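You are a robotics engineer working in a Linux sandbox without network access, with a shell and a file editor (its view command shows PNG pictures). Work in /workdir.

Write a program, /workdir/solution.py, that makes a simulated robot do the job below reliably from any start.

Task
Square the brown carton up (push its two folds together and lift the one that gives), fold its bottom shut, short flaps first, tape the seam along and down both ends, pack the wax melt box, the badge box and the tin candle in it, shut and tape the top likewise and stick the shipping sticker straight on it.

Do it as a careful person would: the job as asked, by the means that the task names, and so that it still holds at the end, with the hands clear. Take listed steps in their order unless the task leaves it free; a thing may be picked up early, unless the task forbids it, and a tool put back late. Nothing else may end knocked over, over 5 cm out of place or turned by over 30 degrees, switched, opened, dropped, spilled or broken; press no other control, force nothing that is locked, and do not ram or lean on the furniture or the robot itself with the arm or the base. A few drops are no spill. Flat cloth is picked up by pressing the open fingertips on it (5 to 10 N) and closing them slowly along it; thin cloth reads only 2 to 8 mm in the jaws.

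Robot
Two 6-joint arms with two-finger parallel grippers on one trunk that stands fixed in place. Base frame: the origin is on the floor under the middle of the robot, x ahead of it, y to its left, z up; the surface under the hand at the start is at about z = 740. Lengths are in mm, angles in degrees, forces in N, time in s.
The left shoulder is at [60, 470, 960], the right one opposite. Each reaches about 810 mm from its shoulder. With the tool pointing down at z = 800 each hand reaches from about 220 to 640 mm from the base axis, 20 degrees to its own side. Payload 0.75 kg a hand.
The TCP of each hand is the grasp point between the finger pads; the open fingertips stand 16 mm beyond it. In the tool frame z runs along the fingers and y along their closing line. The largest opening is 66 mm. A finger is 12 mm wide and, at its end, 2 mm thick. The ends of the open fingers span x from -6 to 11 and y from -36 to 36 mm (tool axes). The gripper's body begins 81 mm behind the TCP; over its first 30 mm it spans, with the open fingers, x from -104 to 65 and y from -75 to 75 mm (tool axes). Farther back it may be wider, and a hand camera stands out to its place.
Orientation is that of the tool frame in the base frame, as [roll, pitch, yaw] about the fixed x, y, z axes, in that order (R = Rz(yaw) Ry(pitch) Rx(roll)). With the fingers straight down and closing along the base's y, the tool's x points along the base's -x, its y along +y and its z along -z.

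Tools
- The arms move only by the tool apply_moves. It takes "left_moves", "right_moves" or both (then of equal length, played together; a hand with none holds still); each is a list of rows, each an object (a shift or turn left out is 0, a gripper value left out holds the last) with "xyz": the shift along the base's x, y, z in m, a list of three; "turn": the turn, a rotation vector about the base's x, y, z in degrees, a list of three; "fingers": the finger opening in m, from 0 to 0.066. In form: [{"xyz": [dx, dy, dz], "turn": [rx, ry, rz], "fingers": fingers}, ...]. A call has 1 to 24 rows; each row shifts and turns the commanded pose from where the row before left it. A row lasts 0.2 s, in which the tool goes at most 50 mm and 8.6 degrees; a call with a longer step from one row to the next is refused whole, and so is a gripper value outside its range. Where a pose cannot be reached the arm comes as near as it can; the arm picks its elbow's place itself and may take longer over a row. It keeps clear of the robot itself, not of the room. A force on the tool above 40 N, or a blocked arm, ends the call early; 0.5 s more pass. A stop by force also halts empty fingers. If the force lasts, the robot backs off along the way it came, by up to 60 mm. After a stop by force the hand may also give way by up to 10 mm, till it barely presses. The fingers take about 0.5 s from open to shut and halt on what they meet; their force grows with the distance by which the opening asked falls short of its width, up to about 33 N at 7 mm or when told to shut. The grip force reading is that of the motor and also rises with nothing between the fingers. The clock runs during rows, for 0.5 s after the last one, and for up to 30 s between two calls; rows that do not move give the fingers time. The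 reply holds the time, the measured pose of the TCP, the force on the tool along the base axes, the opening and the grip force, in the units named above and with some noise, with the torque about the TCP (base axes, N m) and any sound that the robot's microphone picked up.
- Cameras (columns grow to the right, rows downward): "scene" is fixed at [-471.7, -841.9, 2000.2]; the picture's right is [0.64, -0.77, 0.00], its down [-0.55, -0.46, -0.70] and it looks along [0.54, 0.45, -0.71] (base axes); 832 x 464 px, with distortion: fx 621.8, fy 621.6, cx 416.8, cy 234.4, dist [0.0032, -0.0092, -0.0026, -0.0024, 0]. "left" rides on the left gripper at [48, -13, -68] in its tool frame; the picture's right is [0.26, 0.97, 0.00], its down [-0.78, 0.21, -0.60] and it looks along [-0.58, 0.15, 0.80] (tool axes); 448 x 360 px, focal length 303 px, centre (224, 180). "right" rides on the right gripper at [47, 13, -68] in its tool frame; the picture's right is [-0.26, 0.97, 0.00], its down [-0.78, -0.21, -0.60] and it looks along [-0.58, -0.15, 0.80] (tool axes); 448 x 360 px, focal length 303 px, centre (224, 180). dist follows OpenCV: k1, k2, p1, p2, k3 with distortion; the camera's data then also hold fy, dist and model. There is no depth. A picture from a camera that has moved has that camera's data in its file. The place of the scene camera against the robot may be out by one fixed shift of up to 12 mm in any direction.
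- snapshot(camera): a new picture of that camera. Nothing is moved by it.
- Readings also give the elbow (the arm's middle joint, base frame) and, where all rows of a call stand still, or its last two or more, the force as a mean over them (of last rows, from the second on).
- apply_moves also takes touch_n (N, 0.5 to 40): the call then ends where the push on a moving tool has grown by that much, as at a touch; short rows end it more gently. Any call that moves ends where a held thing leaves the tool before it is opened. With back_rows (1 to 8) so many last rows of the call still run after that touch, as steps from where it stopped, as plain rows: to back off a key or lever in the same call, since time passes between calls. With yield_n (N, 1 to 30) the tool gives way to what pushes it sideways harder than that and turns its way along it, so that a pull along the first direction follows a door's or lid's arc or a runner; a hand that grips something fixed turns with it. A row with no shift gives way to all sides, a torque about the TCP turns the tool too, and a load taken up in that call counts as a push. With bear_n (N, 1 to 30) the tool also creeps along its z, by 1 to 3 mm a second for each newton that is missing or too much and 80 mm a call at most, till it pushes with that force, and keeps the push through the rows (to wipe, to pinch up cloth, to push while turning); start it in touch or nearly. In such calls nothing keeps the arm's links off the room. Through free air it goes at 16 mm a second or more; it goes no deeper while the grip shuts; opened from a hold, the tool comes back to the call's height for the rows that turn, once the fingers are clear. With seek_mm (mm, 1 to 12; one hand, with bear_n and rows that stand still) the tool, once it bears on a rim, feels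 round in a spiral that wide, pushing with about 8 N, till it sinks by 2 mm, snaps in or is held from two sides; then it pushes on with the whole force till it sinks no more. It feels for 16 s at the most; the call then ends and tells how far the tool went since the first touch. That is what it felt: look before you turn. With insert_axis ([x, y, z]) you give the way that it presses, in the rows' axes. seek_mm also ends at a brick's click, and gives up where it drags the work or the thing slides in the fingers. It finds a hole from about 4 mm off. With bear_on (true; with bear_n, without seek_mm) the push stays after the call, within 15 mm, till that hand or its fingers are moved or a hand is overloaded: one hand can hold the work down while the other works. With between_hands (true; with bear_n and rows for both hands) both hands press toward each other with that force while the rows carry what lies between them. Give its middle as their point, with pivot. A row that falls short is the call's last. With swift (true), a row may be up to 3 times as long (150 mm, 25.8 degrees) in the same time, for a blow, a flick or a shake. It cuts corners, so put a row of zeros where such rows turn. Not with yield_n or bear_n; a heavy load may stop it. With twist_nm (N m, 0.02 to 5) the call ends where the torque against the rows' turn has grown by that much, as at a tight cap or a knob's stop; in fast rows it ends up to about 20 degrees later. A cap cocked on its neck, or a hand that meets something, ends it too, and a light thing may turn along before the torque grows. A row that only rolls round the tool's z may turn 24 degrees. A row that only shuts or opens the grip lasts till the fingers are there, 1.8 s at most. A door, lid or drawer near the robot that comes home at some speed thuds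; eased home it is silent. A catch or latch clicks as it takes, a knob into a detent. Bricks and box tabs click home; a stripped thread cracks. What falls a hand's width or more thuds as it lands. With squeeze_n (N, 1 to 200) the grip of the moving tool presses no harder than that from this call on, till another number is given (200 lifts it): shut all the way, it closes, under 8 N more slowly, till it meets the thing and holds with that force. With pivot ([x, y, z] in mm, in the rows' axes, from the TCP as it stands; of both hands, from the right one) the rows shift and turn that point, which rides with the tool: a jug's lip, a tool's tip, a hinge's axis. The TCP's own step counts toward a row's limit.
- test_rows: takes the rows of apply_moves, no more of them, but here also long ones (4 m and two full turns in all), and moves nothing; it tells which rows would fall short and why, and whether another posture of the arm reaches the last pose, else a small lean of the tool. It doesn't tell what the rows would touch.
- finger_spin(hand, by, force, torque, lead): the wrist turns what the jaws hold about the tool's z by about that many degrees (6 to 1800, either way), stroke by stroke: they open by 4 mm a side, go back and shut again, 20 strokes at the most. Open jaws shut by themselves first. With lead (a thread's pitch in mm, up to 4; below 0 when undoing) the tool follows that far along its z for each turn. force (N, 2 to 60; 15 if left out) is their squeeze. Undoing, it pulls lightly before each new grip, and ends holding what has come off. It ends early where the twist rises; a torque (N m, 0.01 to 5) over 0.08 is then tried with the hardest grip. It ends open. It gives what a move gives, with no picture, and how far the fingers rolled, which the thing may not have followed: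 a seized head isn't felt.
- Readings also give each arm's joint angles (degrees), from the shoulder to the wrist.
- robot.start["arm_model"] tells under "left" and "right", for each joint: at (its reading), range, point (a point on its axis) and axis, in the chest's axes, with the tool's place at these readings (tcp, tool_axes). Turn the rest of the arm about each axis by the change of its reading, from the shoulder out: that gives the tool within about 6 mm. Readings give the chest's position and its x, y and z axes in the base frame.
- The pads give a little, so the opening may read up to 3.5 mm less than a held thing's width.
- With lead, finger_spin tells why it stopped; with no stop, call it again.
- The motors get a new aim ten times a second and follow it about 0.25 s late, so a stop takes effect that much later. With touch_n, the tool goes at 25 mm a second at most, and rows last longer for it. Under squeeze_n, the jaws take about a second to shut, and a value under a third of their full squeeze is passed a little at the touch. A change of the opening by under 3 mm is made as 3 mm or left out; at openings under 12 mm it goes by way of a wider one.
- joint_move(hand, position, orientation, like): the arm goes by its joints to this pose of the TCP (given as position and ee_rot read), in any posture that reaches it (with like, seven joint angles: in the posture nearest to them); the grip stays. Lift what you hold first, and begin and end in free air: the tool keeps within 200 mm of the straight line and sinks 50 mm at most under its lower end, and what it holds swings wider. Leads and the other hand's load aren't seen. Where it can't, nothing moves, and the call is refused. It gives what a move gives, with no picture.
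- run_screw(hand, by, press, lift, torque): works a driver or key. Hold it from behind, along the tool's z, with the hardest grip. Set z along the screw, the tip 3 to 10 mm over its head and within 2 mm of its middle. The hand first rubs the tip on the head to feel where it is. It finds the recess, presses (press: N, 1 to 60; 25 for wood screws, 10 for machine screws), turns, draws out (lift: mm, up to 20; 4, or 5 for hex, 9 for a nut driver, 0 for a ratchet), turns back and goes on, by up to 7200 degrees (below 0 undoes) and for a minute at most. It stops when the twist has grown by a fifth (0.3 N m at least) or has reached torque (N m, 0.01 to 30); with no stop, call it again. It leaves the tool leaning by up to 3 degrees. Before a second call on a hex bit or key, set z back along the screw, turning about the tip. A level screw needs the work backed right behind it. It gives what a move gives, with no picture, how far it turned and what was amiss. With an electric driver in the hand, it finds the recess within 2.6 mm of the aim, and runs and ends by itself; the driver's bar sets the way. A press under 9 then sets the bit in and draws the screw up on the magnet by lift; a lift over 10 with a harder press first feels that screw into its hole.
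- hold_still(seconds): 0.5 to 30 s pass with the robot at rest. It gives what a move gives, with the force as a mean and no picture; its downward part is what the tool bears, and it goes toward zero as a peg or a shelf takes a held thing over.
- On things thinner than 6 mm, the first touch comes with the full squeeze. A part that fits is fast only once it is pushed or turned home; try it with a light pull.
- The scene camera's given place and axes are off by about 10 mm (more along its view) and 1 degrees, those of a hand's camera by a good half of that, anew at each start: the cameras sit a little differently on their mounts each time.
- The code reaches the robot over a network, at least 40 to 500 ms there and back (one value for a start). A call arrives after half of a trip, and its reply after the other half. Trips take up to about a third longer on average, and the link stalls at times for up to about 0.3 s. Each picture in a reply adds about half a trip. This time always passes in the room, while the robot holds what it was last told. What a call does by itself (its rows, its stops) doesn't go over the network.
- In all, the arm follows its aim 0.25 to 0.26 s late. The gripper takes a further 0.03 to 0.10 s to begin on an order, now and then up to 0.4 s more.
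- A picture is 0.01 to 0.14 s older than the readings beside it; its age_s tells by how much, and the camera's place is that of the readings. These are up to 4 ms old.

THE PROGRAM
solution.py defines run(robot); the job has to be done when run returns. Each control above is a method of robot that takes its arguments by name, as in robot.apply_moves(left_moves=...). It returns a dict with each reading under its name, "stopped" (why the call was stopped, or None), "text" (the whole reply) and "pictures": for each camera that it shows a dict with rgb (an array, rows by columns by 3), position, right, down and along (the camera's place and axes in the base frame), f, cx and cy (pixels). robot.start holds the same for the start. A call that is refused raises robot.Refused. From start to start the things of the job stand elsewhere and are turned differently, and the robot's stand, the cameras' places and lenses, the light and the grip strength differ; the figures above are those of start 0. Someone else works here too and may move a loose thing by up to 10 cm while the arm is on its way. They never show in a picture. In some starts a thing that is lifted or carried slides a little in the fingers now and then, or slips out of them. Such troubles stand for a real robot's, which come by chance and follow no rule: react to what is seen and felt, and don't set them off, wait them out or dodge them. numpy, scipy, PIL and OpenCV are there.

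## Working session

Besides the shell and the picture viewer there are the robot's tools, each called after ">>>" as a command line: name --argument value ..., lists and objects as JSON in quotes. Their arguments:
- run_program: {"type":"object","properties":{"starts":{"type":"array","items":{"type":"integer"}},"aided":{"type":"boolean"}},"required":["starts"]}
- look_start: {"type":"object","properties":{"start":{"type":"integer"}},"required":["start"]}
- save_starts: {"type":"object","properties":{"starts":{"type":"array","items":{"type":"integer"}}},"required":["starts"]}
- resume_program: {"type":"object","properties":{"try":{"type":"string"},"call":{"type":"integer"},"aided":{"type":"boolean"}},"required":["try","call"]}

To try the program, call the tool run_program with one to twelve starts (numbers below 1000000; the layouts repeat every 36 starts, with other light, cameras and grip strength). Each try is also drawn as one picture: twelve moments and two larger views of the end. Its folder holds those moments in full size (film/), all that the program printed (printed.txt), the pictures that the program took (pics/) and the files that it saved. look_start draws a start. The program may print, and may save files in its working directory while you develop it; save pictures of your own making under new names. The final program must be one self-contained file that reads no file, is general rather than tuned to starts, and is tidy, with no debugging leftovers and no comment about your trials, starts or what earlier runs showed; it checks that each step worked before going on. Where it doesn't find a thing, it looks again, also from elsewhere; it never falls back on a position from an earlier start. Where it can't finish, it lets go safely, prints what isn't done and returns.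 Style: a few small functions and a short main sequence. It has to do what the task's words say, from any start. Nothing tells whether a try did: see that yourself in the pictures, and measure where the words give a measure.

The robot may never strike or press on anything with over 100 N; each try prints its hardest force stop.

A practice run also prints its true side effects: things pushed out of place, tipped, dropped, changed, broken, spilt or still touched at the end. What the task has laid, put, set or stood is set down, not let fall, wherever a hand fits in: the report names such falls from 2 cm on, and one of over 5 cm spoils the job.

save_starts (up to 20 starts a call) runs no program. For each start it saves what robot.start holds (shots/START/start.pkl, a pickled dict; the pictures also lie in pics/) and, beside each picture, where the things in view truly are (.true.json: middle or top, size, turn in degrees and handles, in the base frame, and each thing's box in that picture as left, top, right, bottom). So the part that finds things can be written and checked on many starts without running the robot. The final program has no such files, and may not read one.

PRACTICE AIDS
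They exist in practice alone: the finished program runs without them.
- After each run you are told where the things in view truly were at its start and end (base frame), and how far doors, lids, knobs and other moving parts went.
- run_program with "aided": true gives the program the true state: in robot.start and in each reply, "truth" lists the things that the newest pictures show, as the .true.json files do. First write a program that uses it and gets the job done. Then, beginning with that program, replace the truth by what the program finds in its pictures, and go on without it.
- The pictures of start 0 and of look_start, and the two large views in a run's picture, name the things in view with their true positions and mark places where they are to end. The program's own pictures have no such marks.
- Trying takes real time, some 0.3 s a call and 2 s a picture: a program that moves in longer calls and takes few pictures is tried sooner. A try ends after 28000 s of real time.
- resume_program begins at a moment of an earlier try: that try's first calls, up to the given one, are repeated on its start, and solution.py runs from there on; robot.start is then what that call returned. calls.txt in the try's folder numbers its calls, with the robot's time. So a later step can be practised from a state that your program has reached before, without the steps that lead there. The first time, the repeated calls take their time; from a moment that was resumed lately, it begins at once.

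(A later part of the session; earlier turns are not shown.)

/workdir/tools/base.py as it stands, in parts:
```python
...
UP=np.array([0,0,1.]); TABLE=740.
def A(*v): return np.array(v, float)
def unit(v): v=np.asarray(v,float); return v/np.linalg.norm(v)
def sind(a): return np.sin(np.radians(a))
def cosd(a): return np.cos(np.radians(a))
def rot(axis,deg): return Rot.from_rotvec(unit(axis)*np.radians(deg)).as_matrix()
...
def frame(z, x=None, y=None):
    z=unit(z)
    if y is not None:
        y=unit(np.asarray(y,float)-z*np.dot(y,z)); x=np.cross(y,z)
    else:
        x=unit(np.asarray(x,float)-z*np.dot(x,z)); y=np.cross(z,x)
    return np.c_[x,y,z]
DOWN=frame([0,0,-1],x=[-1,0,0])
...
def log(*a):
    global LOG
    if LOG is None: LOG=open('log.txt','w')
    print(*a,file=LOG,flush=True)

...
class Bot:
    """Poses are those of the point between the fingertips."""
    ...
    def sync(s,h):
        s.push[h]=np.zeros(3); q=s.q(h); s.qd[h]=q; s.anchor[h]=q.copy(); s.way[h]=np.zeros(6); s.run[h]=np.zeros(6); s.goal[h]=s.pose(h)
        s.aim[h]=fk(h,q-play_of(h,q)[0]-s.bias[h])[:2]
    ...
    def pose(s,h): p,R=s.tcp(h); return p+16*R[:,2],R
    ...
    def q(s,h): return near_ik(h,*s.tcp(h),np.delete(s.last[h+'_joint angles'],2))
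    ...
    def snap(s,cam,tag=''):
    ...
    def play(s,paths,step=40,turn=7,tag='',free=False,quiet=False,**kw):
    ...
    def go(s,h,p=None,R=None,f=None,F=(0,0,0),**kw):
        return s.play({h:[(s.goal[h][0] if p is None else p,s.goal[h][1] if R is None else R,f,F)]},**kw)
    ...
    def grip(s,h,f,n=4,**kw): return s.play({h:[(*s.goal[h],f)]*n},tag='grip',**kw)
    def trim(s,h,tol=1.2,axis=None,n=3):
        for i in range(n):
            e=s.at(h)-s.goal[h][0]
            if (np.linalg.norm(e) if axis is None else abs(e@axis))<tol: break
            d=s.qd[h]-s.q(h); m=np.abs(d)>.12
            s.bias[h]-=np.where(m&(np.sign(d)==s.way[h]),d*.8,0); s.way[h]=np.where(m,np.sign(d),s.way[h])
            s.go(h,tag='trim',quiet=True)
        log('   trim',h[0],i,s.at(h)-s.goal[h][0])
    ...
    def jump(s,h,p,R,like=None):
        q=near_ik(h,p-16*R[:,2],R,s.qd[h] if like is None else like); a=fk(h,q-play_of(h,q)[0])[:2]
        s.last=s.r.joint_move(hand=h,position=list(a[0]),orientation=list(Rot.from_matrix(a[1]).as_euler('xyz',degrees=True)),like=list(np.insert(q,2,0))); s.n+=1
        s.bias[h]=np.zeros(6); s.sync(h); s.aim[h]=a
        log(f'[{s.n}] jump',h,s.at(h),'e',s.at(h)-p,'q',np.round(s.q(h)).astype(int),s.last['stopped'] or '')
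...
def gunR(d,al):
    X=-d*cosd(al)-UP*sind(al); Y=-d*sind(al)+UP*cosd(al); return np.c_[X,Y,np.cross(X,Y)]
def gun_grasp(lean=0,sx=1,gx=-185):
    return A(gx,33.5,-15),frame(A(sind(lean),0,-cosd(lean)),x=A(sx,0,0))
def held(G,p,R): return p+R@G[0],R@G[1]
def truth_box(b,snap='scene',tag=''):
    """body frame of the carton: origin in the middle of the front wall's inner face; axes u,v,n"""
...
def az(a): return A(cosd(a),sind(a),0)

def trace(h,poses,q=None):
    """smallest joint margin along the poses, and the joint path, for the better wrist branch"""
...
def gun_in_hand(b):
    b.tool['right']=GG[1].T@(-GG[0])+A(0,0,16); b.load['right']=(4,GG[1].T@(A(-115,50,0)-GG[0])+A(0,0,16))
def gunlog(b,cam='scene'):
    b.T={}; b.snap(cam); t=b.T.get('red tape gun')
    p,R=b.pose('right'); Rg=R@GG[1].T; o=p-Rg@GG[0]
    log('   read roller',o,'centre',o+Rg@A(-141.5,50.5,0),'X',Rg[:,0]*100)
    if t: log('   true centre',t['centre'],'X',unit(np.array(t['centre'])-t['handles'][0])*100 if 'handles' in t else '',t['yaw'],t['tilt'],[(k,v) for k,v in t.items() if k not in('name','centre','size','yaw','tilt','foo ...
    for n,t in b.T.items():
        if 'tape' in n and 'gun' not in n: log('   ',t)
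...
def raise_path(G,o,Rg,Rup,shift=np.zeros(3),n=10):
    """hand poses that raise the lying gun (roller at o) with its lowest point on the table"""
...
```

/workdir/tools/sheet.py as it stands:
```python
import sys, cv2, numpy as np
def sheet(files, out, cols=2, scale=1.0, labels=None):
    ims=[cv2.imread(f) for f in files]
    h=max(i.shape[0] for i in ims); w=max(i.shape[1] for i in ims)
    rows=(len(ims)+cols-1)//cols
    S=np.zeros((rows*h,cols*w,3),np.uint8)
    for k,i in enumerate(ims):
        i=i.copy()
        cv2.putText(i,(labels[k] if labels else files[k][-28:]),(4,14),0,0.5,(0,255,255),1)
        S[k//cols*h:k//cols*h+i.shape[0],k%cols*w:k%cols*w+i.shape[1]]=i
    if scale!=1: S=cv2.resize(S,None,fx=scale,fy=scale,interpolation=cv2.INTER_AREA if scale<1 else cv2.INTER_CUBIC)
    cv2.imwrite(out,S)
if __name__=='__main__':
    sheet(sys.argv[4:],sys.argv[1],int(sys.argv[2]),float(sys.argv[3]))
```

```bash
cd /workdir; for e in e22 e26 e27 e30; do echo "--- $e"; cat tools/$e.py; done; tools/lg 046 | cut -c1-220 | tail -40
```

```text
--- e22
def run(robot):
    b=Bot(robot)
    b.go('right',A(380,-420,900),DOWN,66,free=True)
    def where():
        B=truth_box(b); u,v=B['R'][:,0],B['R'][:,1]; o=B['o']*A(1,1,0)+TABLE*UP
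        return u,v,lambda a,c,z:o+a*u+c*v+z*UP
    u,v,P=where(); L=28
    RL=frame(sind(L)*u-cosd(L)*UP,x=-v); RR=frame(-sind(L)*u-cosd(L)*UP,x=-v)
    b.play({'left':[(P(-118,0,70),RL,0)],'right':[(P(270,0,70),RR,0)]},free=True,quiet=True)
    b.play({'left':[(P(-118,0,10),RL,0)],'right':[(P(270,0,10),RR,0)]},free=True,quiet=True)
    Z={h:p[2]-TABLE+.5 for h,p in b.touch(SIDE,-UP,25).items()}
    RS={'left':RL,'right':RR}; U={'left':-106,'right':256}; want={'left':Z['left']+3.3-4*sind(L),'right':Z['right']+7.9-4*sind(L)}; z=dict(want)
    for i in range(4):
        b.play({h:[(P(U[h]-SIDE[h]*16,0,want[h]+8),RS[h]),(P(U[h]-SIDE[h]*8,0,z[h]),RS[h]),(P(U[h],0,z[h]),RS[h],0,3*SIDE[h]*u)] for h in SIDE},step=4,tag='seat')
        e={h:b.at(h)[2]-TABLE-want[h] for h in SIDE}; log('   e',e)
        if max(map(abs,e.values()))<.6: break
        for h in SIDE: z[h]-=e[h]
    p0={h:b.at(h) for h in SIDE}
    for F in (7,11,15,19):
        b.play({h:[(p0[h],RS[h],0,SIDE[h]*F*u)] for h in SIDE},step=6,tag=f'push{F}')
        if max(np.linalg.norm(b.at(h)-p0[h]) for h in SIDE)>12: truth_box(b); return
    truth_box(b)
    pl,pr=b.at('left'),b.at('right'); dr=0
    for t in [6,10,16,24,32,40,50,60,68,76,84,92,100,108,116,124,112,100,92]:
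        r=cosd(t)*u+sind(t)*UP; tg=-sind(t)*u+cosd(t)*UP
        S=np.interp(t,[8,35,60,95,125],[20,12,9,8,3]); M=2.5*min(1,(t-2)/35)
        F=M*tg-S*r
        mv={'right':[(pr+(150+dr)*r-150*(cosd(2)*u+sind(2)*UP),RR,0,F)]}
        if t<=76: mv['left']=[(pl,RL,0,-(F@u)*u)]
        elif t==84: b.go('left',pl-30*u+5*UP); b.by('left',-60*u+140*UP)
        b.play(mv,step=6,tag=f'th{t}')
        dr+=.6*(b.at('right')-b.goal['right'][0])@r
        if t in(10,32,60,76,84,100,124,92): truth_box(b)
    b.by('right',20*u+30*UP); truth_box(b)
    robot.hold_still(seconds=20); truth_box(b)
    pickle.dump(b.hist,open('hist.pkl','wb'))
--- e26
def run(robot):
    b=Bot(robot)
    B=truth_box(b); u=unit(B['R'][:,0]*A(1,1,0)); H=B['o']+105*u; R=b.pose('right')[1]
    for t in (138,146,154,160):
        b.go('right',H+140*(cosd(t)*u+sind(t)*UP)+4*(sind(t)*u-cosd(t)*UP),step=6,tag=f'th{t}'); truth_box(b)
    robot.hold_still(seconds=5)
    for t in (146,130,115,100,88):
        b.go('right',H+140*(cosd(t)*u+sind(t)*UP)+4*(sind(t)*u-cosd(t)*UP),step=8,tag=f'th{t}')
    truth_box(b)
    b.by('right',60*u+30*UP); truth_box(b)
    robot.hold_still(seconds=20); truth_box(b)
--- e27
def run(robot):
    b=Bot(robot)
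    b.by('right',A(0,-40,60),f=60,free=True)
    B=truth_box(b); u=B['R'][:,0]; c0=B['c'].copy(); a0=np.degrees(np.arctan2(u[1],u[0])); th=B['th']
    be,ga,sag=48,15,7; c1=A(345,-120,0); a1=-62
    g=A(75*cosd(th)+105-58,-126+24,75*sind(th)+1.7)
    z=A(-sind(be),cosd(be),0); G=frame(z,x=-np.cross([0,0,1],z))
    def pose(t,up=0):
        u=az(a0+(a1-a0)*t); ph=90*t
        M=rot(u,-ph)@np.c_[u,np.cross(UP,u),UP]
        c=c0+(c1-c0)*t; c[2]=740+126*sind(ph)+(75*sind(th)+3.5)*cosd(ph)+up
        R=rot(u,-max(sag,ga-ph))@M@G
        return c+M@(g+A(0,0,50*sind(sag)*min(1,t*5))),R
    P=[pose(t,20*min(1,t*3)) for t in np.linspace(0,1,10)]
    m,Q=trace('right',P); log(m,Q[0])
    p,R=P[0]
    b.go('right',A(380,-250,1040)); b.jump('right',p-50*R[:,2]+130*UP,R,like=Q[0]); truth_box(b); b.go('right',p-55*R[:,2],R,60,free=True); truth_box(b); b.snap('right')
    b.go('right',p,R,40,step=15); truth_box(b)
    b.grip('right',0); truth_box(b)
    b.play({'right':P[1:]},step=20,turn=6,tag='carry'); truth_box(b)
    b.touch(['right'],-UP,50,step=2); truth_box(b)
    b.grip('right',28); truth_box(b)
    b.by('right',50*UP,step=20); B=truth_box(b)
    u=unit(B['R'][:,0]*A(1,1,0)); w=np.cross(UP,u); c=B['c']*A(1,1,0)+913*UP; L=35
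    RS={h:frame(s*u*sind(L)-UP*cosd(L),x=s*u) for h,s in SIDE.items()}
    def at(h,ph,r=55,off=5): s=SIDE[h]; return c-s*u*105+r*(s*u*sind(ph)+UP*cosd(ph))+off*(-s*u*cosd(ph)+UP*sind(ph))
    for h in ('left','right'):
        p=at(h,0,off=35)+70*UP; m,Q=trace(h,[(p,RS[h])]+[(at(h,a),RS[h]) for a in (0,45,90,130)]); log(h,m,Q[0]); b.jump(h,p,RS[h],like=Q[0])
    b.play({h:[(at(h,0,off=30),RS[h],0)] for h in SIDE},free=True); truth_box(b)
    b.play({h:[(at(h,0),RS[h],0)] for h in SIDE},step=8); truth_box(b)
    for a in (20,40,60,80,90):
        b.play({h:[(at(h,a-10),RS[h]),(at(h,a),RS[h])] for h in SIDE},step=8,tag=f'ph{a}'); truth_box(b)
    b.snap('left'); b.snap('right')
--- e30
def run(robot):
    b=Bot(robot); B=truth_box(b)
    u=unit(B['R'][:,0]*A(1,1,0)); w=np.cross(UP,u); c=B['c']*A(1,1,0)+913*UP
    def at(h,ph,r=55,off=4,d=u,half=105): s=SIDE[h]; return c-s*d*half+r*(s*d*sind(ph)+UP*cosd(ph))+off*(-s*d*cosd(ph)+UP*sind(ph))
    RS=lambda h,L:frame(SIDE[h]*u*sind(L)-UP*cosd(L),x=SIDE[h]*u)
    b.play({h:[(at(h,70,r=50,off=14),RS(h,35)),(at(h,70,r=36,off=14),RS(h,35)),(at(h,85,r=36),RS(h,35))] for h in SIDE},step=8); truth_box(b)
    for a,L in ((105,35),(120,35),(135,30),(150,25),(165,20)):
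        b.play({h:[(at(h,a-7,r=36,off=6),RS(h,L)),(at(h,a,r=36,off=6),RS(h,L))] for h in SIDE},step=8,tag=f'ph{a}'); truth_box(b)
    robot.hold_still(seconds=15); truth_box(b)
    b.play({h:[(at(h,a,r=36,off=6),RS(h,30)) for a in (140,120,100,85,70,50)]+[(at(h,50)+A(0,40*SIDE[h],90),RS(h,35))] for h in SIDE},step=8); B=truth_box(b)
    robot.hold_still(seconds=15); truth_box(b)
[4] r [408.9 -670.3 812.7] e [-0.1 -1.4 -1.3] F [1 1 2] op 49.7 q [-30 22 107 0 52 -37]
 [5] snap right bbf=52 btf=2 bw=90 fbf=51 lbf=87 ltf=0 lw=90 rbf=87 rtf=-0 rw=90 ([384.0, -146.0, 866.0], -4.0, 90)
 read roller [602.5 -680.6 827.4] centre [456. -647.5 827.6] X [99.3 12. -0.2]
 true centre [456.0, -646.0, 769.0] X [95.3 30.4 0. ] 7.0 0 []
[6] r [410.4 -671. 785.8] e [1.5 -2.1 1.8] F [1 0 1] op 49.7 q [-30 25 107 0 47 -37]
[7] r [408.1 -669.9 753.5] e [-0.9 -1. -0.5] F [1 0 1] op 49.7 q [-30 30 108 0 42 -37]
[8] grip r [407.9 -669.8 753. ] e [-1.1 -0.9 -1. ] F [1 -1 4] op 22.1 q [-30 30 108 0 42 -37]
[9] lift r [407. -666.4 850.3] e [-2. 2.5 -3.7] F [0 -1 -7] op 21.6 q [-30 17 105 0 57 -37]
 [10] snap right bbf=52 btf=2 bw=90 fbf=51 lbf=87 ltf=0 lw=90 rbf=87 rtf=-0 rw=90 ([384.0, -146.0, 866.0], -4.0, 90)
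 read roller [600.7 -675.7 864.9] centre [454. -643.3 865.2] X [99.2 12.5 -0.2]
 true centre [457.0, -645.0, 858.0] X [95.1 26.4 -15.9] 5.0 9 []
[11] r [408.5 -666.1 1051.4] e [-0.5 2.8 -2.6] F [1 0 -6] op 21.6 q [-29 8 78 0 94 -37]
14.425804936437316 [20.4 43.3 61.5 96.5 66.8 75.8] [70.6 -2.4 145.2 160.6 54.4 -36.4]
direct -5.086026334638973 [70.6 -2.4 145.2 160.6 54.4 -36.4]
[12] upright r [454. -547. 1075.5] e [-113.4 -290.8 -54.7] F [-6 2 -6] op 21.6 q [-20 27 50 20 125 5]
 right hand out of reach, approached as far as the arm can: row 6 (row 6: joint 5 at its end (1 is at the shoulder); short by 10.0 mm and 3.0 degrees)
 [13] snap right bbf=52 btf=2 bw=90 fbf=51 lbf=87 ltf=0 lw=90 rbf=87 rtf=-0 rw=90 ([384.0, -146.0, 866.0], -4.0, 90)
 read roller [619. -622.3 1005.1] centre [508.5 -547.9 1074.5] X [89.9 -20.6 -38.6]
 true centre [495.0, -534.0, 1048.0] X [56.1 26.5 -78.4] 11.0 66 []
 [14] snap scene bbf=52 btf=2 bw=90 fbf=51 lbf=87 ltf=0 lw=90 rbf=87 rtf=-0 rw=90 ([384.0, -146.0, 866.0], -4.0, 90)
 read roller [619. -622.3 1005.1] centre [508.5 -547.9 1074.5] X [89.9 -20.6 -38.6]
 true centre [495.0, -534.0, 1048.0] X [56.1 26.5 -78.4] 11.0 66 []
[15] l [363. -56.5 1008.9] e [3.9 10.8 13.4] F [0 1 2] op 66.0 q [60 19 86 3 27 175]
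 left hand out of reach, approached as far as the arm can: row 6 (row 6: joint 6 at its end (1 is at the shoulder); short by 11.0 mm and 4.0 degrees)
[16] l [361.6 -69.9 923. ] e [2.6 -2.6 -0.5] F [1 0 13] op 66.0 q [61 27 91 3 13 174]
 [17] snap scene bbf=90 btf=3 bw=90 fbf=51 ftf=-0 lbf=90 ltf=0 lw=90 rbf=90 rw=90 ([384.0, -144.0, 866.0], -4.0, 90)
 box o [384. -142.1 866.3] c [389. -67.3 866.3] u az -3.7 uz -0.00 vz -1.00 th 89.9
[18] l [360.7 -69.9 922.1] e [1.7 -2.6 -1.4] F [1 -1 21] op 66.0 q [61 27 91 3 13 172]
 [19] snap scene bbf=90 btf=3 bw=90 fbf=51 ftf=-0 lbf=90 ltf=0 lw=90 rbf=90 rw=90 ([384.0, -144.0, 866.0], -4.0, 90)
 box o [384. -142.1 866.3] c [389. -67.3 866.3] u az -3.7 uz -0.00 vz -1.00 th 89.9
 [20] snap left bbf=90 bw=90 fbf=51 ftf=-0 lbf=90 ltf=0 lw=90 rbf=90 rw=90 ([384.0, -144.0, 866.0], -4.0, 90)
[21] r [456.8 -537.5 1077.8] e [-122.9 -470.9 -52.5] F [-3 1 -6] op 21.6 q [-19 27 50 22 126 8]
 right hand out of reach, approached as far as the arm can: row 1 (row 1: joint 5 at its end (1 is at the shoulder); short by 30.0 mm and 5.0 degrees)
[22] r [578. -61.3 1055.4] e [-1.7 5.2 -4.8] F [-6 -1 -3] op 21.6 q [21 44 62 98 67 74]
 [23] snap scene bbf=90 bw=90 fbf=51 ftf=-0 lbf=90 lw=90 rbf=90 rtf=-0 rw=90 ([384.0, -144.0, 866.0], -4.0, 90)
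 read roller [538.6 -71.5 865.2] centre [592.7 -76.7 1005.3] X [-2.6 1.4 -100. ]
 true centre [598.0, -46.0, 1016.0] X [19. 64.5 -74. ] 90.0 132 []
 [24] snap right bbf=90 bw=90 fbf=51 ftf=-0 lbf=90 lw=90 rbf=90 rtf=-0 rw=90 ([384.0, -144.0, 866.0], -4.0, 90)
 read roller [538.6 -71.5 865.2] centre [592.7 -76.7 1005.3] X [-2.6 1.4 -100. ]
 true centre [599.0, -47.0, 1016.0] X [19. 64.5 -74. ] 90.0 132 []
```

View /workdir/start0/pics/000_scene.png

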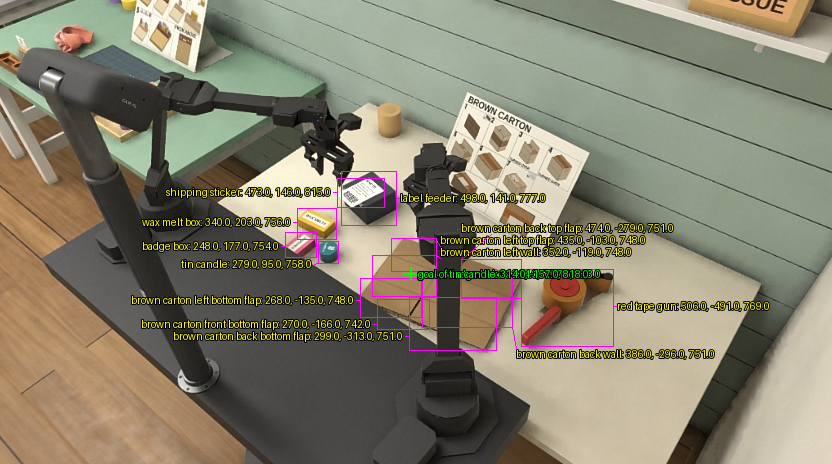

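```bash
cd /workdir; ls view; python3 tools/show.py 046 3 440 5 10 24 19 20 23
```

```text
a.png
b.png
cal.pkl
```

View /workdir/view/a.png

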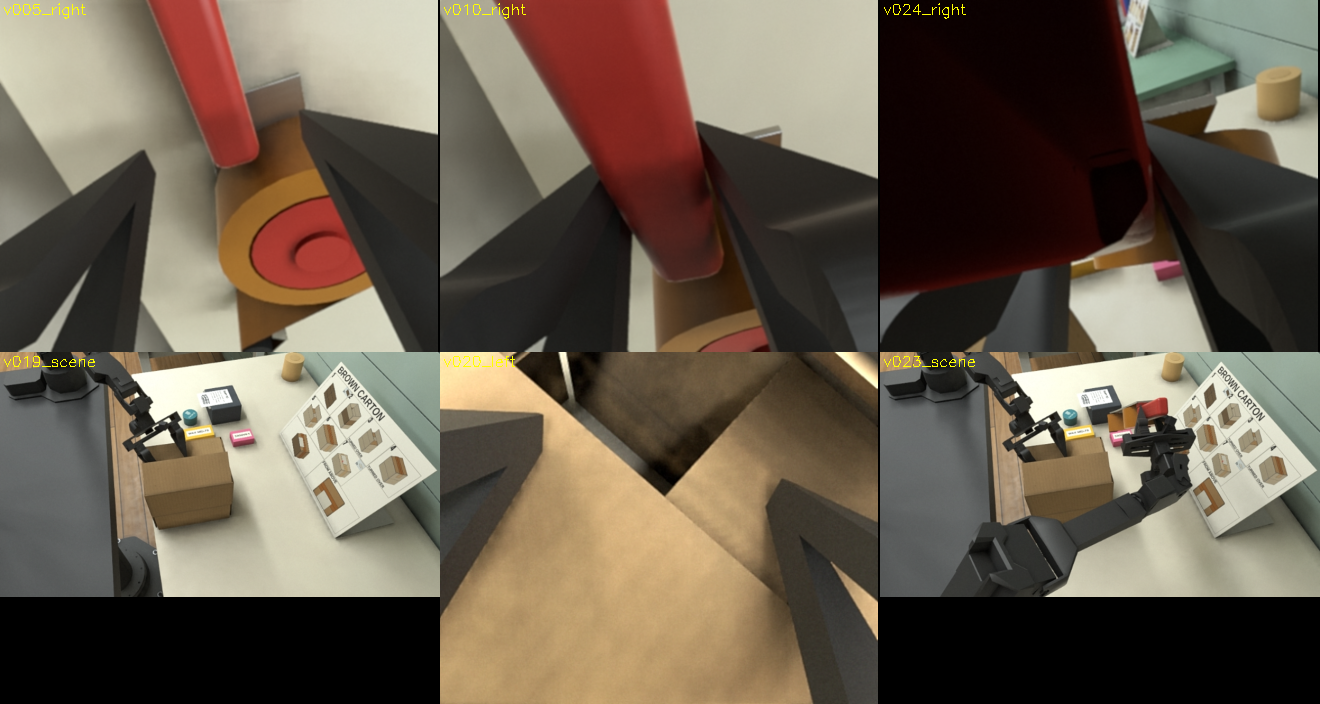

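```bash
cd /workdir; cat > tools/e33.py <<'E'
GG=gun_grasp(0,-1,-185); GG=(GG[0]+A(0,0,-4),GG[1])
def run(robot):
    b=Bot(robot); B=truth_box(b)
    u=unit(B['R'][:,0]*A(1,1,0)); w=np.cross(UP,u); c=B['c']*A(1,1,0)+920.5*UP
    Rg=rot(UP,7); o=A(456,-646,769)+Rg@A(141.5,-50.5,0); p,R=held(GG,o,Rg)
    b.go('right',A(400,-400,1040),DOWN,50); b.jump('right',p+200*UP,R)
    b.go('right',p+60*UP,R,50,free=True)
    b.go('right',p+30*UP,R,50,free=True); b.go('right',p,R,50,step=15,free=True)
    b.grip('right',0,6); gun_in_hand(b)
    d=-u; G=lambda a,z,al:held(GG,c+a*u+z*UP,gunR(d,al))
    path=[G(150,-50,92),G(121,-50,92),G(121,5,90),G(100,13,80),G(0,13,60),G(-100,13,45),G(-121,0,42),G(-121,-50,42)]
    Rup=gunR(-az(-55),80)
    P=raise_path(GG,o,Rg,Rup,shift=A(40,120,0))
    pre=held(GG,c+150*u-170*w-20*UP,gunR(-az(-25),90))
    m,Q=trace('right',P+[pre]+path,b.q('right')); log(m,Q[0],Q[-1])
    b.play({'right':P[1:6]},step=20,turn=5,tag='raise'); gunlog(b,'right')
    b.play({'right':P[6:]},step=20,turn=5,tag='raise'); gunlog(b,'right')
    b.go('right',*pre,free=True,tag='upright'); gunlog(b,'right'); gunlog(b)
    la=rot(UP,150)@u; RL=frame(-la*sind(40)-UP*cosd(40),x=la)
    m,Q=trace('left',[(c-30*u+120*UP,RL),(c-30*u,RL)],b.q('left')); log(m,Q[0],Q[-1],b.q('left'))
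    b.go('left',c-30*u+130*UP,RL,66,free=True)
    b.go('left',c-30*u+60*UP,RL,66,free=True)
    b.go('left',c-30*u+3*UP,F=-8*UP,step=8); truth_box(b)
    b.go('left',F=-16*UP); truth_box(b); b.snap('left')
    b.go('right',*held(GG,c+150*u-20*UP,gunR(d,92)),free=True); b.go('right',*path[0],free=True); gunlog(b); gunlog(b,'right')
E
cat tools/base.py tools/e33.py > solution.py
python3 - <<'E'
exec(open('/workdir/tools/base.py').read())
GG=gun_grasp(0,-1,-185); GG=(GG[0]+A(0,0,-4),GG[1])
u=az(-4); w=np.cross(UP,u); c=A(389,-69,920.5)
Rg=rot(UP,7); o=A(456,-646,769)+Rg@A(141.5,-50.5,0)
d=-u; G=lambda a,z,al:held(GG,c+a*u+z*UP,gunR(d,al))
path=[G(150,-50,92),G(121,-50,92),G(121,5,90),G(100,13,80),G(0,13,60),G(-100,13,45),G(-121,0,42),G(-121,-50,42)]
Rup=gunR(-az(-55),80)
P=raise_path(GG,o,Rg,Rup,shift=A(40,120,0))
pre=held(GG,c+150*u-170*w-20*UP,gunR(-az(-25),90))
m,Q=trace('right',P+[pre]+path); print(m); print(Q[::3])
for la_,L,sx in ((150,40,1),(150,40,-1),(165,35,1),(165,35,-1),(180,30,1),(180,30,-1)):
    la=rot(UP,la_)@u; RL=frame(-la*sind(L)-UP*cosd(L),x=sx*la)
    m,Q=trace('left',[(c-30*u+120*UP,RL),(c-30*u,RL)]); print(la_,L,sx,m,Q[0],Q[-1])
E
```

```text
14.433154849938376
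[[-29.2  30.6 107.    0.   42.4 -36.2]
 [-33.2  32.7  97.6  14.2  61.7 -32.3]
 [-37.4  34.2  91.8  26.5  76.8 -23.3]
 [-41.3  34.1  91.7  39.6  86.3 -12.1]
 [-44.3  31.8  97.8  53.9  90.   -1.2]
 [-46.1  26.6 108.8  69.4  89.9   8.9]
 [-45.4  20.5 122.7  86.8  86.7  16.6]
 [-38.4  14.8 132.4 101.8  82.3  22.8]
 [-25.   11.  129.3 105.3  76.9  31.4]
 [-12.6  10.7 121.8 106.9  71.5  40.7]
 [ -2.   14.  110.2 106.3  67.   50.9]
 [  6.7  20.8  96.5 104.1  64.8  59.8]
 [ 14.2  30.6  82.8 101.5  65.1  65.1]
 [ 20.8  43.8  61.9  97.1  66.2  74.9]
 [ 22.4  33.4  69.5  96.3  64.3  75.7]
 [ 27.2  19.2  91.1 101.8  61.   53.3]
 [ 33.8   7.9 108.8 109.2  56.8  34.2]
 [ 43.4  -1.8 123.  119.4  51.   15.1]
 [ 57.7  -9.1 134.4 137.   44.1  -8.1]
 [ 70.1  -9.7 140.7 156.6  43.4 -30.5]]
150 40 1 37.828044377616294 [ 68.2  28.3  59.8 -24.7  59.6  40.6] [ 68.2  32.2  76.5 -33.   41.5  53.4]
150 40 -1 35.58843132434214 [  68.2   28.3   59.8  -24.7   59.6 -139.4] [  68.2   32.2   76.5  -33.    41.5 -126.6]
165 35 1 31.034315618140283 [ 69.9  39.   39.1 -26.9  79.3  50.6] [ 69.9  38.8  62.5 -31.3  59.   62.6]
165 35 -1 31.034315618140283 [  69.9   39.    39.1  -26.9   79.3 -129.4] [  69.9   38.8   62.5  -31.3   59.  -117.4]Traceback (most recent call last):
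  File "<stdin>", line 13, in <module>
TypeError: 'NoneType' object is not subscriptable
```

>>> resume_program --try "045_start33" --call 228 --aided true

```text
start 33: the program ran to its end; ended at 319 s after 25 calls; force stops 0; side effects: order carton back bottom is still touched; order carton front bottom is still touched; order gun is still touched; order gun does not stay where it was left; picture: runs/047_start33/film.png
truly, at the start (base frame, mm): brown carton middle [469.0, -5.0, 742.0], turned -90.0 degrees; wax melt box middle [469.0, 180.0, 756.0], turned 0.0 degrees; brown carton inside top [424.0, -5.0, 818.0], turned -90.0 degrees; badge box middle [612.0, 133.0, 754.0], turned 179.0 degrees; tin candle middle [457.0, 272.0, 758.0], turned 40.0 degrees; shipping sticker middle [554.0, 290.0, 815.0], turned -90.0 degrees; brown carton front bottom flap middle [380.0, -5.0, 742.0], turned to 0.0 degrees (shut 90.0, open 0.0); brown carton back bottom flap middle [380.0, -155.0, 751.0], turned to 0.0 degrees (shut 90.0, open 0.0); brown carton left bottom flap middle [384.0, 25.0, 748.0], turned to 0.0 degrees (shut 90.0, open 0.0); label feeder middle [580.0, 290.0, 777.0], turned -90.0 degrees; brown carton right bottom flap middle [384.0, -185.0, 744.0], turned to -0.0 degrees (shut 90.0, open 0.0); brown carton left wall middle [469.0, 25.0, 748.0], turned to 2.0 degrees (shut 90.0, open 0.0); brown carton back wall middle [469.0, -155.0, 751.0], turned to 178.0 degrees (shut 90.0, open 0.0); brown carton right wall middle [469.0, -185.0, 744.0], turned to 2.0 degrees (shut 90.0, open 0.0); brown carton left top flap middle [554.0, 25.0, 748.0], turned to 0.0 degrees (shut 90.0, open 0.0); brown carton front top flap middle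 [558.0, -5.0, 742.0], turned to 0.0 degrees (shut 90.0, open 0.0)
truly, at the end (base frame, mm): brown carton middle [384.0, -142.0, 866.0], turned -4.0 degrees; wax melt box middle [469.0, 180.0, 756.0], turned 0.0 degrees; brown carton inside top [389.0, -66.0, 911.0], turned -4.0 degrees; badge box middle [612.0, 133.0, 754.0], turned 179.0 degrees; tin candle middle [457.0, 272.0, 758.0], turned 40.0 degrees; shipping sticker middle [554.0, 290.0, 815.0], turned -90.0 degrees; brown carton left bottom flap middle [321.0, -61.0, 913.0], turned to 90.0 degrees (shut 90.0, open 0.0); brown carton back bottom flap middle [392.0, -27.0, 917.0], turned to 90.3 degrees (shut 90.0, open 0.0); brown carton front bottom flap middle [387.0, -104.0, 917.0], turned to 89.9 degrees (shut 90.0, open 0.0); red tape gun middle [598.0, -86.0, 1017.0], turned 123.0 degrees; brown carton left wall middle [282.0, -59.0, 866.0], turned to 89.9 degrees (shut 90.0, open 0.0); brown carton back wall middle [394.0, 11.0, 866.0], turned to 90.1 degrees (shut 90.0, open 0.0); brown carton right bottom flap middle [458.0, -70.0, 913.0], turned to 90.0 degrees (shut 90.0, open 0.0); brown carton right wall middle [496.0, -72.0, 866.0], turned to 89.9 degrees (shut 90.0, open 0.0); brown carton front top flap middle [384.0, -143.0, 778.0], turned to -1.3 degrees (shut 90.0, open 0.0); leaflet middle [848.0, -80.0, 873.0], turned -90.0 degrees
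truly, parts that move: brown carton front bottom flap turns from 90 (shut) to 0 (open) degrees: 0 at the start, 0 to 89.9 on the way, 89.9 at the end; brown carton back bottom flap turns from 90 (shut) to 0 (open) degrees: 0 at the start, 0 to 90.3 on the way, 90.3 at the end; brown carton left bottom flap turns from 90 (shut) to 0 (open) degrees: 0 at the start, 0 to 90 on the way, 90 at the end; brown carton right bottom flap turns from 90 (shut) to 0 (open) degrees: -0 at the start, -0 to 90 on the way, 90 at the end; brown carton left wall turns from 90 (shut) to 0 (open) degrees: 2 at the start, 2 to 89.9 on the way, 89.9 at the end; brown carton back wall turns from 90 (shut) to 0 (open) degrees: 178 at the start, 90.1 to 178 on the way, 90.1 at the end; brown carton right wall turns from 90 (shut) to 0 (open) degrees: 2 at the start, 2 to 89.9 on the way, 89.9 at the end; brown carton left top flap turns from 90 (shut) to 0 (open) degrees: 0 at the start, 0 to 0 on the way, 0 at the end
```

```bash
cd /workdir; tools/lg | cut -c1-220 | tail -36; python3 tools/show.py - 3 440 all
```

```text
[6] r [414.7 -669.7 749.8] e [-0.2 -1.5 -0.2] F [0 0 1] op 49.7 q [-29 31 107 0 43 -36]
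[7] grip r [414.8 -669.6 749.4] e [-0.1 -1.4 -0.6] F [2 -1 6] op 22.1 q [-29 31 107 0 42 -36]
15.12608019533127 [-29.3 30.8 106.8 -0.1 42.5 -36.4] [69.8 -0.8 144.4 159.9 55.3 -36.2]
[8] raise r [435.8 -607.5 868.6] e [0.9 0.6 -1.4] F [3 -3 -6] op 21.6 q [-42 34 93 44 88 -8]
 [9] snap right bbf=52 btf=2 bw=90 fbf=51 lbf=87 ltf=0 lw=90 rbf=87 rw=90 ([384.0, -146.0, 866.0], -4.0, 90)
 read roller [535.9 -731.1 766.5] centre [474.3 -640. 868.9] X [68.7 -52.9 -49.8]
 true centre [478.0, -642.0, 871.0] X [80.2 -42.2 -42.2] -36.0 57 []
[10] raise r [454.6 -549.2 971.7] e [-0.3 -1. -0.6] F [2 -2 -6] op 21.6 q [-43 17 133 101 84 20]
 [11] snap right bbf=52 btf=2 bw=90 fbf=51 lbf=87 ltf=0 lw=90 rbf=87 rw=90 ([384.0, -146.0, 866.0], -4.0, 90)
 read roller [437.3 -558.9 783.8] centre [452.5 -579.9 931.8] X [9.3 -14.1 -98.6]
 true centre [456.0, -587.0, 935.0] X [24.1 -23. -94.3] -29.0 94 []
[12] upright r [563.9 -242.4 1082.3] e [-2.1 3.2 -3.2] F [-3 0 -3] op 21.6 q [4 18 101 105 64 59]
 [13] snap right bbf=52 btf=2 bw=90 fbf=51 lbf=87 ltf=0 lw=90 rbf=87 rw=90 ([384.0, -146.0, 866.0], -4.0, 90)
 read roller [522.8 -244.5 897.9] centre [570.6 -266.6 1038.5] X [-1.5 0.5 -100. ]
 true centre [575.0, -270.0, 1044.0] X [15.9 1.1 -98.7] 94.0 95 []
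 [14] snap scene bbf=52 btf=2 bw=90 fbf=51 lbf=87 ltf=0 lw=90 rbf=87 rw=90 ([384.0, -146.0, 866.0], -4.0, 90)
 read roller [522.8 -244.5 897.9] centre [570.6 -266.6 1038.5] X [-1.5 0.5 -100. ]
 true centre [575.0, -270.0, 1044.0] X [15.9 1.1 -98.7] 94.0 95 []
37.682923837012055 [43.7 21.6 66.9 28. 68.6 125.4] [68.3 32.3 76.2 -33.2 41.8 53.8] [43.7 21.6 66.9 28. 68.6 125.4]
[15] l [358.6 -65.3 1062.3] e [-0.4 2. 11.8] F [2 -4 1] op 66.0 q [68 28 56 -23 63 38]
[16] l [358.1 -65.3 982.1] e [-0.9 2. 1.6] F [0 0 1] op 66.0 q [68 29 70 -27 50 46]
[17] l [354.8 -69.2 927.1] e [-4.2 -1.9 3.6] F [0 -1 10] op 65.1 q [69 32 76 -32 42 52]
 [18] snap scene bbf=89 btf=4 bw=90 fbf=89 lbf=90 ltf=0 lw=90 rbf=90 rw=90 ([384.0, -144.0, 866.0], -4.0, 90)
 box o [384.1 -141.6 866. ] c [388.9 -66.7 866.2] u az -3.6 uz -0.00 vz -1.00 th 89.9
[19] l [354.8 -68.9 925.5] e [-4.3 -1.6 2. ] F [2 -4 18] op 65.3 q [68 32 76 -32 42 52]
 [20] snap scene bbf=90 btf=4 bw=90 fbf=90 lbf=90 ltf=0 lw=90 rbf=90 rw=90 ([384.0, -143.0, 866.0], -4.0, 90)
 box o [384. -140.8 866. ] c [388.9 -65.9 866.2] u az -3.7 uz -0.00 vz -1.00 th 89.9
 [21] snap left bbf=90 bw=90 fbf=90 ftf=-1 lbf=90 ltf=0 lw=90 rbf=90 rw=90 ([384.0, -143.0, 866.0], -4.0, 90)
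[22] r [579.9 -64.1 1083.6] e [0.2 -1.5 -0.6] F [-6 -1 -4] op 21.6 q [21 42 59 95 66 80]
[23] r [581.9 -63.6 1056.2] e [2.2 -1. 2. ] F [1 0 -3] op 21.6 q [21 44 60 97 67 76]
 [24] snap scene bbf=90 bw=90 fbf=90 ftf=-1 lbf=90 lw=90 rbf=90 rtf=-0 rw=90 ([384.0, -142.0, 866.0], -4.0, 90)
 read roller [541.2 -79.9 872.4] centre [596.2 -83.5 1012.2] X [-3.3 0.3 -99.9]
 true centre [598.0, -86.0, 1017.0] X [12.6 7.4 -98.9] 123.0 95 []
 [25] snap right bbf=90 bw=90 fbf=90 ftf=-1 lbf=90 lw=90 rbf=90 rw=90 ([384.0, -142.0, 866.0], -4.0, 90)
 read roller [541.2 -79.9 872.4] centre [596.2 -83.5 1012.2] X [-3.3 0.3 -99.9]
 true centre [598.0, -86.0, 1017.0] X [12.6 7.4 -98.9] 123.0 95 []
```

View /workdir/view/a.png

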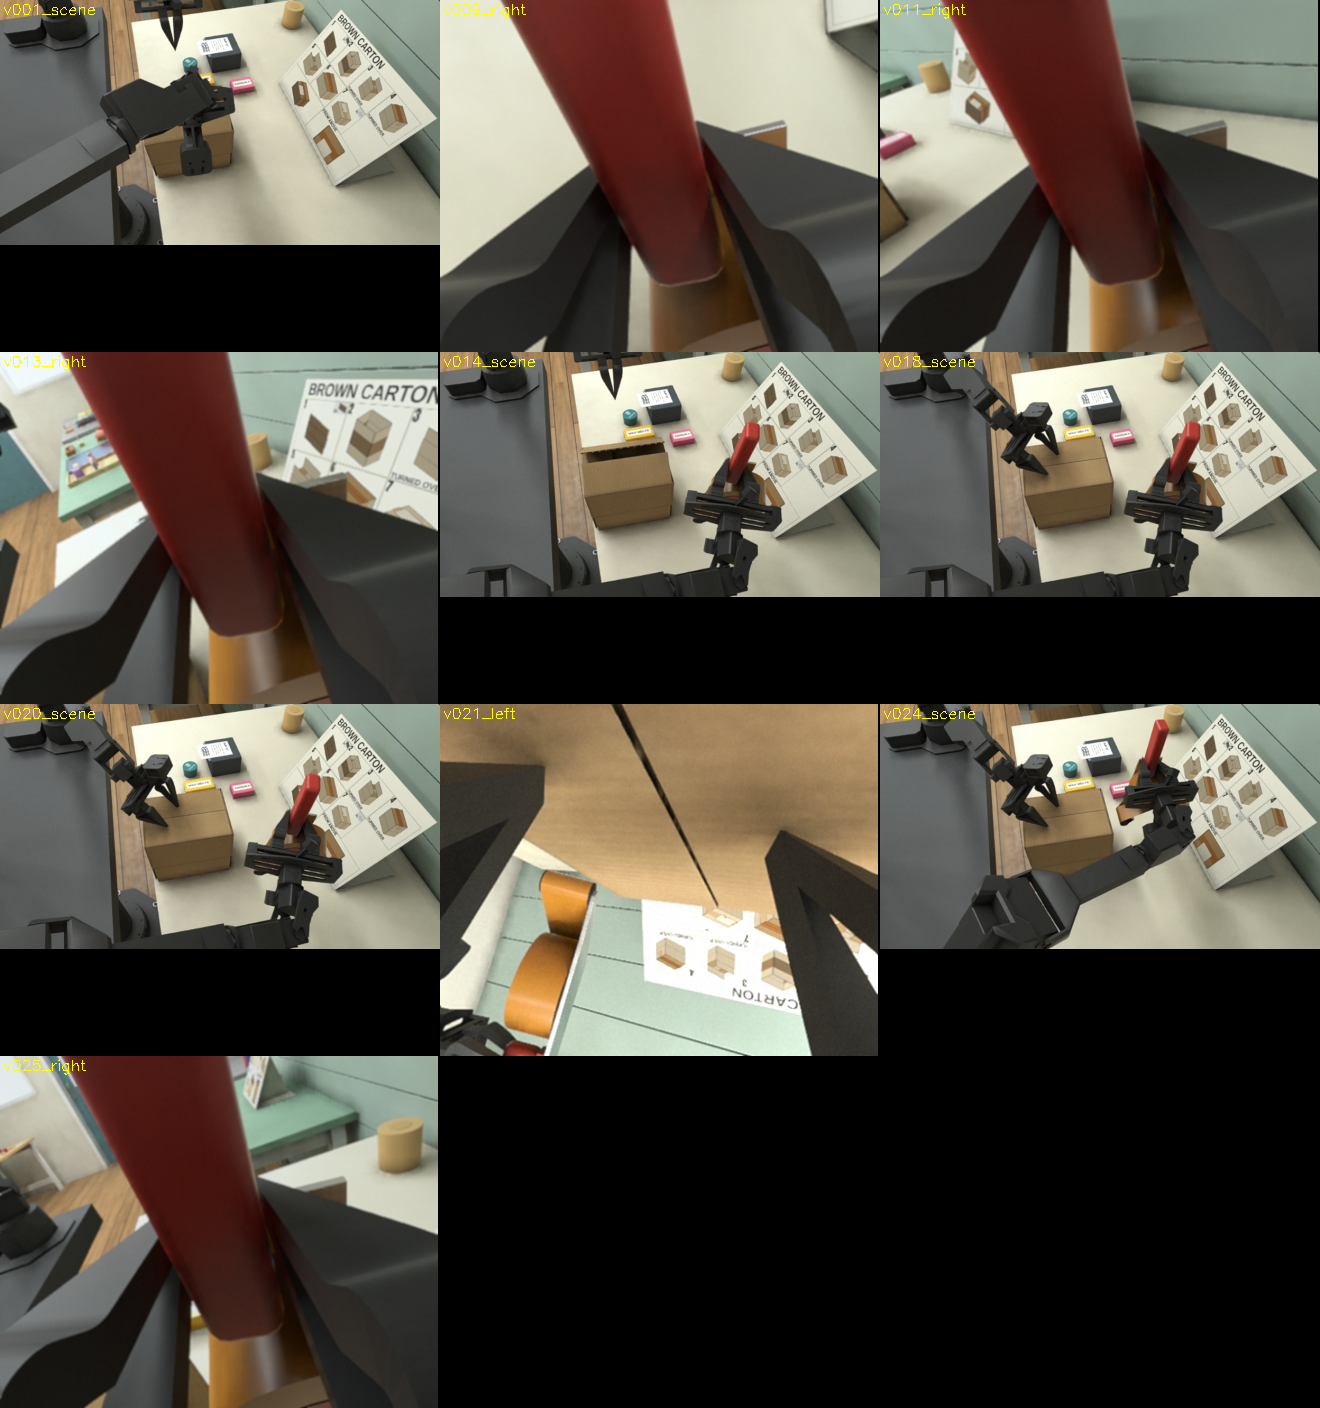

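```bash
cd /workdir
cat > tools/e34.py <<'E'
GG=gun_grasp(5,-1,-185); GG=(GG[0]+A(0,0,-4),GG[1])
def run(robot):
    b=Bot(robot); gun_in_hand(b); b.sync('right')
    u=az(-3.7); w=np.cross(UP,u); c=A(388.9,-65.9,920.5)
    d=-u; G=lambda a,z,al,F=(0,0,0):(*held(GG,c+a*u+z*UP,gunR(d,al)),None,F)
    def mv(*P,tag='',step=8):
        b.play({'right':list(P)},step=step,turn=4,tag=tag); p,R=b.pose('right'); o=p-R@GG[1].T@GG[0]-c; log('    roller',A(o@u,o@w,o[2]))
    b.play({'right':[G(150,-50,92)]},free=True); b.trim('right'); gunlog(b,'left')
    mv(G(130,-50,92)); mv(G(121,-50,92,-3*u)); gunlog(b)
    mv(G(121,-50,92,-6*u)); gunlog(b)
    mv(G(121,-25,92,-6*u)); gunlog(b)
    mv(G(121,0,90,-6*u)); gunlog(b,'left')
    mv(*[G(108.5+12*cosd(a),12*sind(a),90-a/9,-6*(u*cosd(a)+UP*sind(a))) for a in (30,60,90)]); gunlog(b,'left'); truth_box(b)
    mv(G(70,12,75,-8*UP)); gunlog(b,'left'); truth_box(b)
    log(b.last['text'])
E
cat tools/base.py tools/e34.py > solution.py
```

```text
(no output)
```

>>> resume_program --try "047_start33" --call 25 --aided true

```text
start 33: the program ran to its end; ended at 37 s after 20 calls; force stops 0; side effects: none; picture: runs/048_start33/film.png
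truly, at the start (base frame, mm): brown carton middle [469.0, -5.0, 742.0], turned -90.0 degrees; wax melt box middle [469.0, 180.0, 756.0], turned 0.0 degrees; brown carton inside top [424.0, -5.0, 818.0], turned -90.0 degrees; badge box middle [612.0, 133.0, 754.0], turned 179.0 degrees; tin candle middle [457.0, 272.0, 758.0], turned 40.0 degrees; shipping sticker middle [554.0, 290.0, 815.0], turned -90.0 degrees; brown carton front bottom flap middle [380.0, -5.0, 742.0], turned to 0.0 degrees (shut 90.0, open 0.0); brown carton back bottom flap middle [380.0, -155.0, 751.0], turned to 0.0 degrees (shut 90.0, open 0.0); brown carton left bottom flap middle [384.0, 25.0, 748.0], turned to 0.0 degrees (shut 90.0, open 0.0); label feeder middle [580.0, 290.0, 777.0], turned -90.0 degrees; brown carton right bottom flap middle [384.0, -185.0, 744.0], turned to -0.0 degrees (shut 90.0, open 0.0); brown carton left wall middle [469.0, 25.0, 748.0], turned to 2.0 degrees (shut 90.0, open 0.0); brown carton back wall middle [469.0, -155.0, 751.0], turned to 178.0 degrees (shut 90.0, open 0.0); brown carton right wall middle [469.0, -185.0, 744.0], turned to 2.0 degrees (shut 90.0, open 0.0); brown carton left top flap middle [554.0, 25.0, 748.0], turned to 0.0 degrees (shut 90.0, open 0.0); brown carton front top flap middle [558.0, -5.0, 742.0], turned to 0.0 degrees (shut 90.0, open 0.0)
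truly, at the end (base frame, mm): wax melt box middle [469.0, 180.0, 756.0], turned 0.0 degrees; brown carton inside top [426.0, -23.0, 818.0], turned -98.0 degrees; badge box middle [612.0, 133.0, 754.0], turned 179.0 degrees; tin candle middle [457.0, 272.0, 758.0], turned 40.0 degrees; shipping sticker middle [554.0, 290.0, 815.0], turned -90.0 degrees; label feeder middle [580.0, 290.0, 777.0], turned -90.0 degrees; brown carton left wall middle [475.0, 0.0, 748.0], turned to 2.0 degrees (shut 90.0, open 0.0); brown carton back wall middle [449.0, -178.0, 751.0], turned to 178.0 degrees (shut 90.0, open 0.0); brown carton left bottom flap middle [391.0, 13.0, 748.0], turned to 0.0 degrees (shut 90.0, open 0.0); brown carton front bottom flap middle [383.0, -17.0, 742.0], turned to 0.0 degrees (shut 90.0, open 0.0); brown carton back bottom flap middle [361.0, -165.0, 751.0], turned to 0.0 degrees (shut 90.0, open 0.0); brown carton left top flap middle [559.0, -12.0, 748.0], turned to 0.0 degrees (shut 90.0, open 0.0); brown carton front top flap middle [558.0, -42.0, 742.0], turned to -0.0 degrees (shut 90.0, open 0.0); brown carton back top flap middle [537.0, -191.0, 751.0], turned to 0.0 degrees (shut 90.0, open 0.0); brown carton right wall middle [444.0, -208.0, 744.0], turned to 2.0 degrees (shut 90.0, open 0.0); brown carton right bottom flap middle [360.0, -195.0, 744.0], turned to 0.0 degrees (shut 90.0, open 0.0)
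truly, parts that move: brown carton front bottom flap turns from 90 (shut) to 0 (open) degrees: 0 at the start, 0 to 0 on the way, 0 at the end; brown carton back bottom flap turns from 90 (shut) to 0 (open) degrees: 0 at the start, 0 to 0 on the way, 0 at the end; brown carton left bottom flap turns from 90 (shut) to 0 (open) degrees: 0 at the start, 0 to 0 on the way, 0 at the end; brown carton right bottom flap turns from 90 (shut) to 0 (open) degrees: -0 at the start, -0 to -0 on the way, 0 at the end; brown carton left wall turns from 90 (shut) to 0 (open) degrees: 2 at the start, 2 to 2 on the way, 2 at the end; brown carton back wall turns from 90 (shut) to 0 (open) degrees: 178 at the start, 178 to 178 on the way, 178 at the end; brown carton right wall turns from 90 (shut) to 0 (open) degrees: 2 at the start, 2 to 2 on the way, 2 at the end; brown carton left top flap turns from 90 (shut) to 0 (open) degrees: 0 at the start, 0 to 0 on the way, 0 at the end
```

```bash
cd /workdir; tail -2 runs/047_start33/calls.txt | cut -c1-150
```

```text
252 318.8 s snapshot
253 318.9 s snapshot
```

>>> resume_program --try "047_start33" --call 253 --aided true

```text
start 33: the program ran to its end; ended at 335 s after 20 calls; force stops 0; side effects: order carton back bottom is still touched; order gun is still touched; picture: runs/049_start33/film.png
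truly, at the start (base frame, mm): brown carton middle [469.0, -5.0, 742.0], turned -90.0 degrees; wax melt box middle [469.0, 180.0, 756.0], turned 0.0 degrees; brown carton inside top [424.0, -5.0, 818.0], turned -90.0 degrees; badge box middle [612.0, 133.0, 754.0], turned 179.0 degrees; tin candle middle [457.0, 272.0, 758.0], turned 40.0 degrees; shipping sticker middle [554.0, 290.0, 815.0], turned -90.0 degrees; brown carton front bottom flap middle [380.0, -5.0, 742.0], turned to 0.0 degrees (shut 90.0, open 0.0); brown carton back bottom flap middle [380.0, -155.0, 751.0], turned to 0.0 degrees (shut 90.0, open 0.0); brown carton left bottom flap middle [384.0, 25.0, 748.0], turned to 0.0 degrees (shut 90.0, open 0.0); label feeder middle [580.0, 290.0, 777.0], turned -90.0 degrees; brown carton right bottom flap middle [384.0, -185.0, 744.0], turned to -0.0 degrees (shut 90.0, open 0.0); brown carton left wall middle [469.0, 25.0, 748.0], turned to 2.0 degrees (shut 90.0, open 0.0); brown carton back wall middle [469.0, -155.0, 751.0], turned to 178.0 degrees (shut 90.0, open 0.0); brown carton right wall middle [469.0, -185.0, 744.0], turned to 2.0 degrees (shut 90.0, open 0.0); brown carton left top flap middle [554.0, 25.0, 748.0], turned to 0.0 degrees (shut 90.0, open 0.0); brown carton front top flap middle [558.0, -5.0, 742.0], turned to 0.0 degrees (shut 90.0, open 0.0)
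truly, at the end (base frame, mm): brown carton middle [375.0, -145.0, 866.0], turned -3.0 degrees; wax melt box middle [469.0, 180.0, 756.0], turned 0.0 degrees; brown carton inside top [380.0, -69.0, 911.0], turned -3.0 degrees; tin candle middle [457.0, 272.0, 758.0], turned 40.0 degrees; shipping sticker middle [554.0, 290.0, 815.0], turned -90.0 degrees; brown carton left bottom flap middle [314.0, -67.0, 913.0], turned to 89.6 degrees (shut 90.0, open 0.0); brown carton back bottom flap middle [388.0, -30.0, 920.0], turned to 85.1 degrees (shut 90.0, open 0.0); brown carton front bottom flap middle [377.0, -107.0, 920.0], turned to 85.5 degrees (shut 90.0, open 0.0); red tape gun middle [492.0, -83.0, 1083.0], turned -22.0 degrees; brown carton left wall middle [276.0, -63.0, 866.0], turned to 87.4 degrees (shut 90.0, open 0.0); brown carton front top flap middle [375.0, -145.0, 778.0], turned to 0.4 degrees (shut 90.0, open 0.0); brown carton right top flap middle [490.0, -75.0, 782.0], turned to -0.0 degrees (shut 90.0, open 0.0)
truly, parts that move: brown carton front bottom flap turns from 90 (shut) to 0 (open) degrees: 0 at the start, 0 to 90.3 on the way, 85.5 at the end; brown carton back bottom flap turns from 90 (shut) to 0 (open) degrees: 0 at the start, 0 to 90.3 on the way, 85.1 at the end; brown carton left bottom flap turns from 90 (shut) to 0 (open) degrees: 0 at the start, 0 to 90 on the way, 89.6 at the end; brown carton right bottom flap turns from 90 (shut) to 0 (open) degrees: -0 at the start, -0 to 90 on the way, 89.6 at the end; brown carton left wall turns from 90 (shut) to 0 (open) degrees: 2 at the start, 2 to 89.9 on the way, 87.4 at the end; brown carton back wall turns from 90 (shut) to 0 (open) degrees: 178 at the start, 90.1 to 178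 on the way, 90.1 at the end; brown carton right wall turns from 90 (shut) to 0 (open) degrees: 2 at the start, 2 to 89.9 on the way, 87.4 at the end; brown carton left top flap turns from 90 (shut) to 0 (open) degrees: 0 at the start, 0 to 0 on the way, 0 at the end
```

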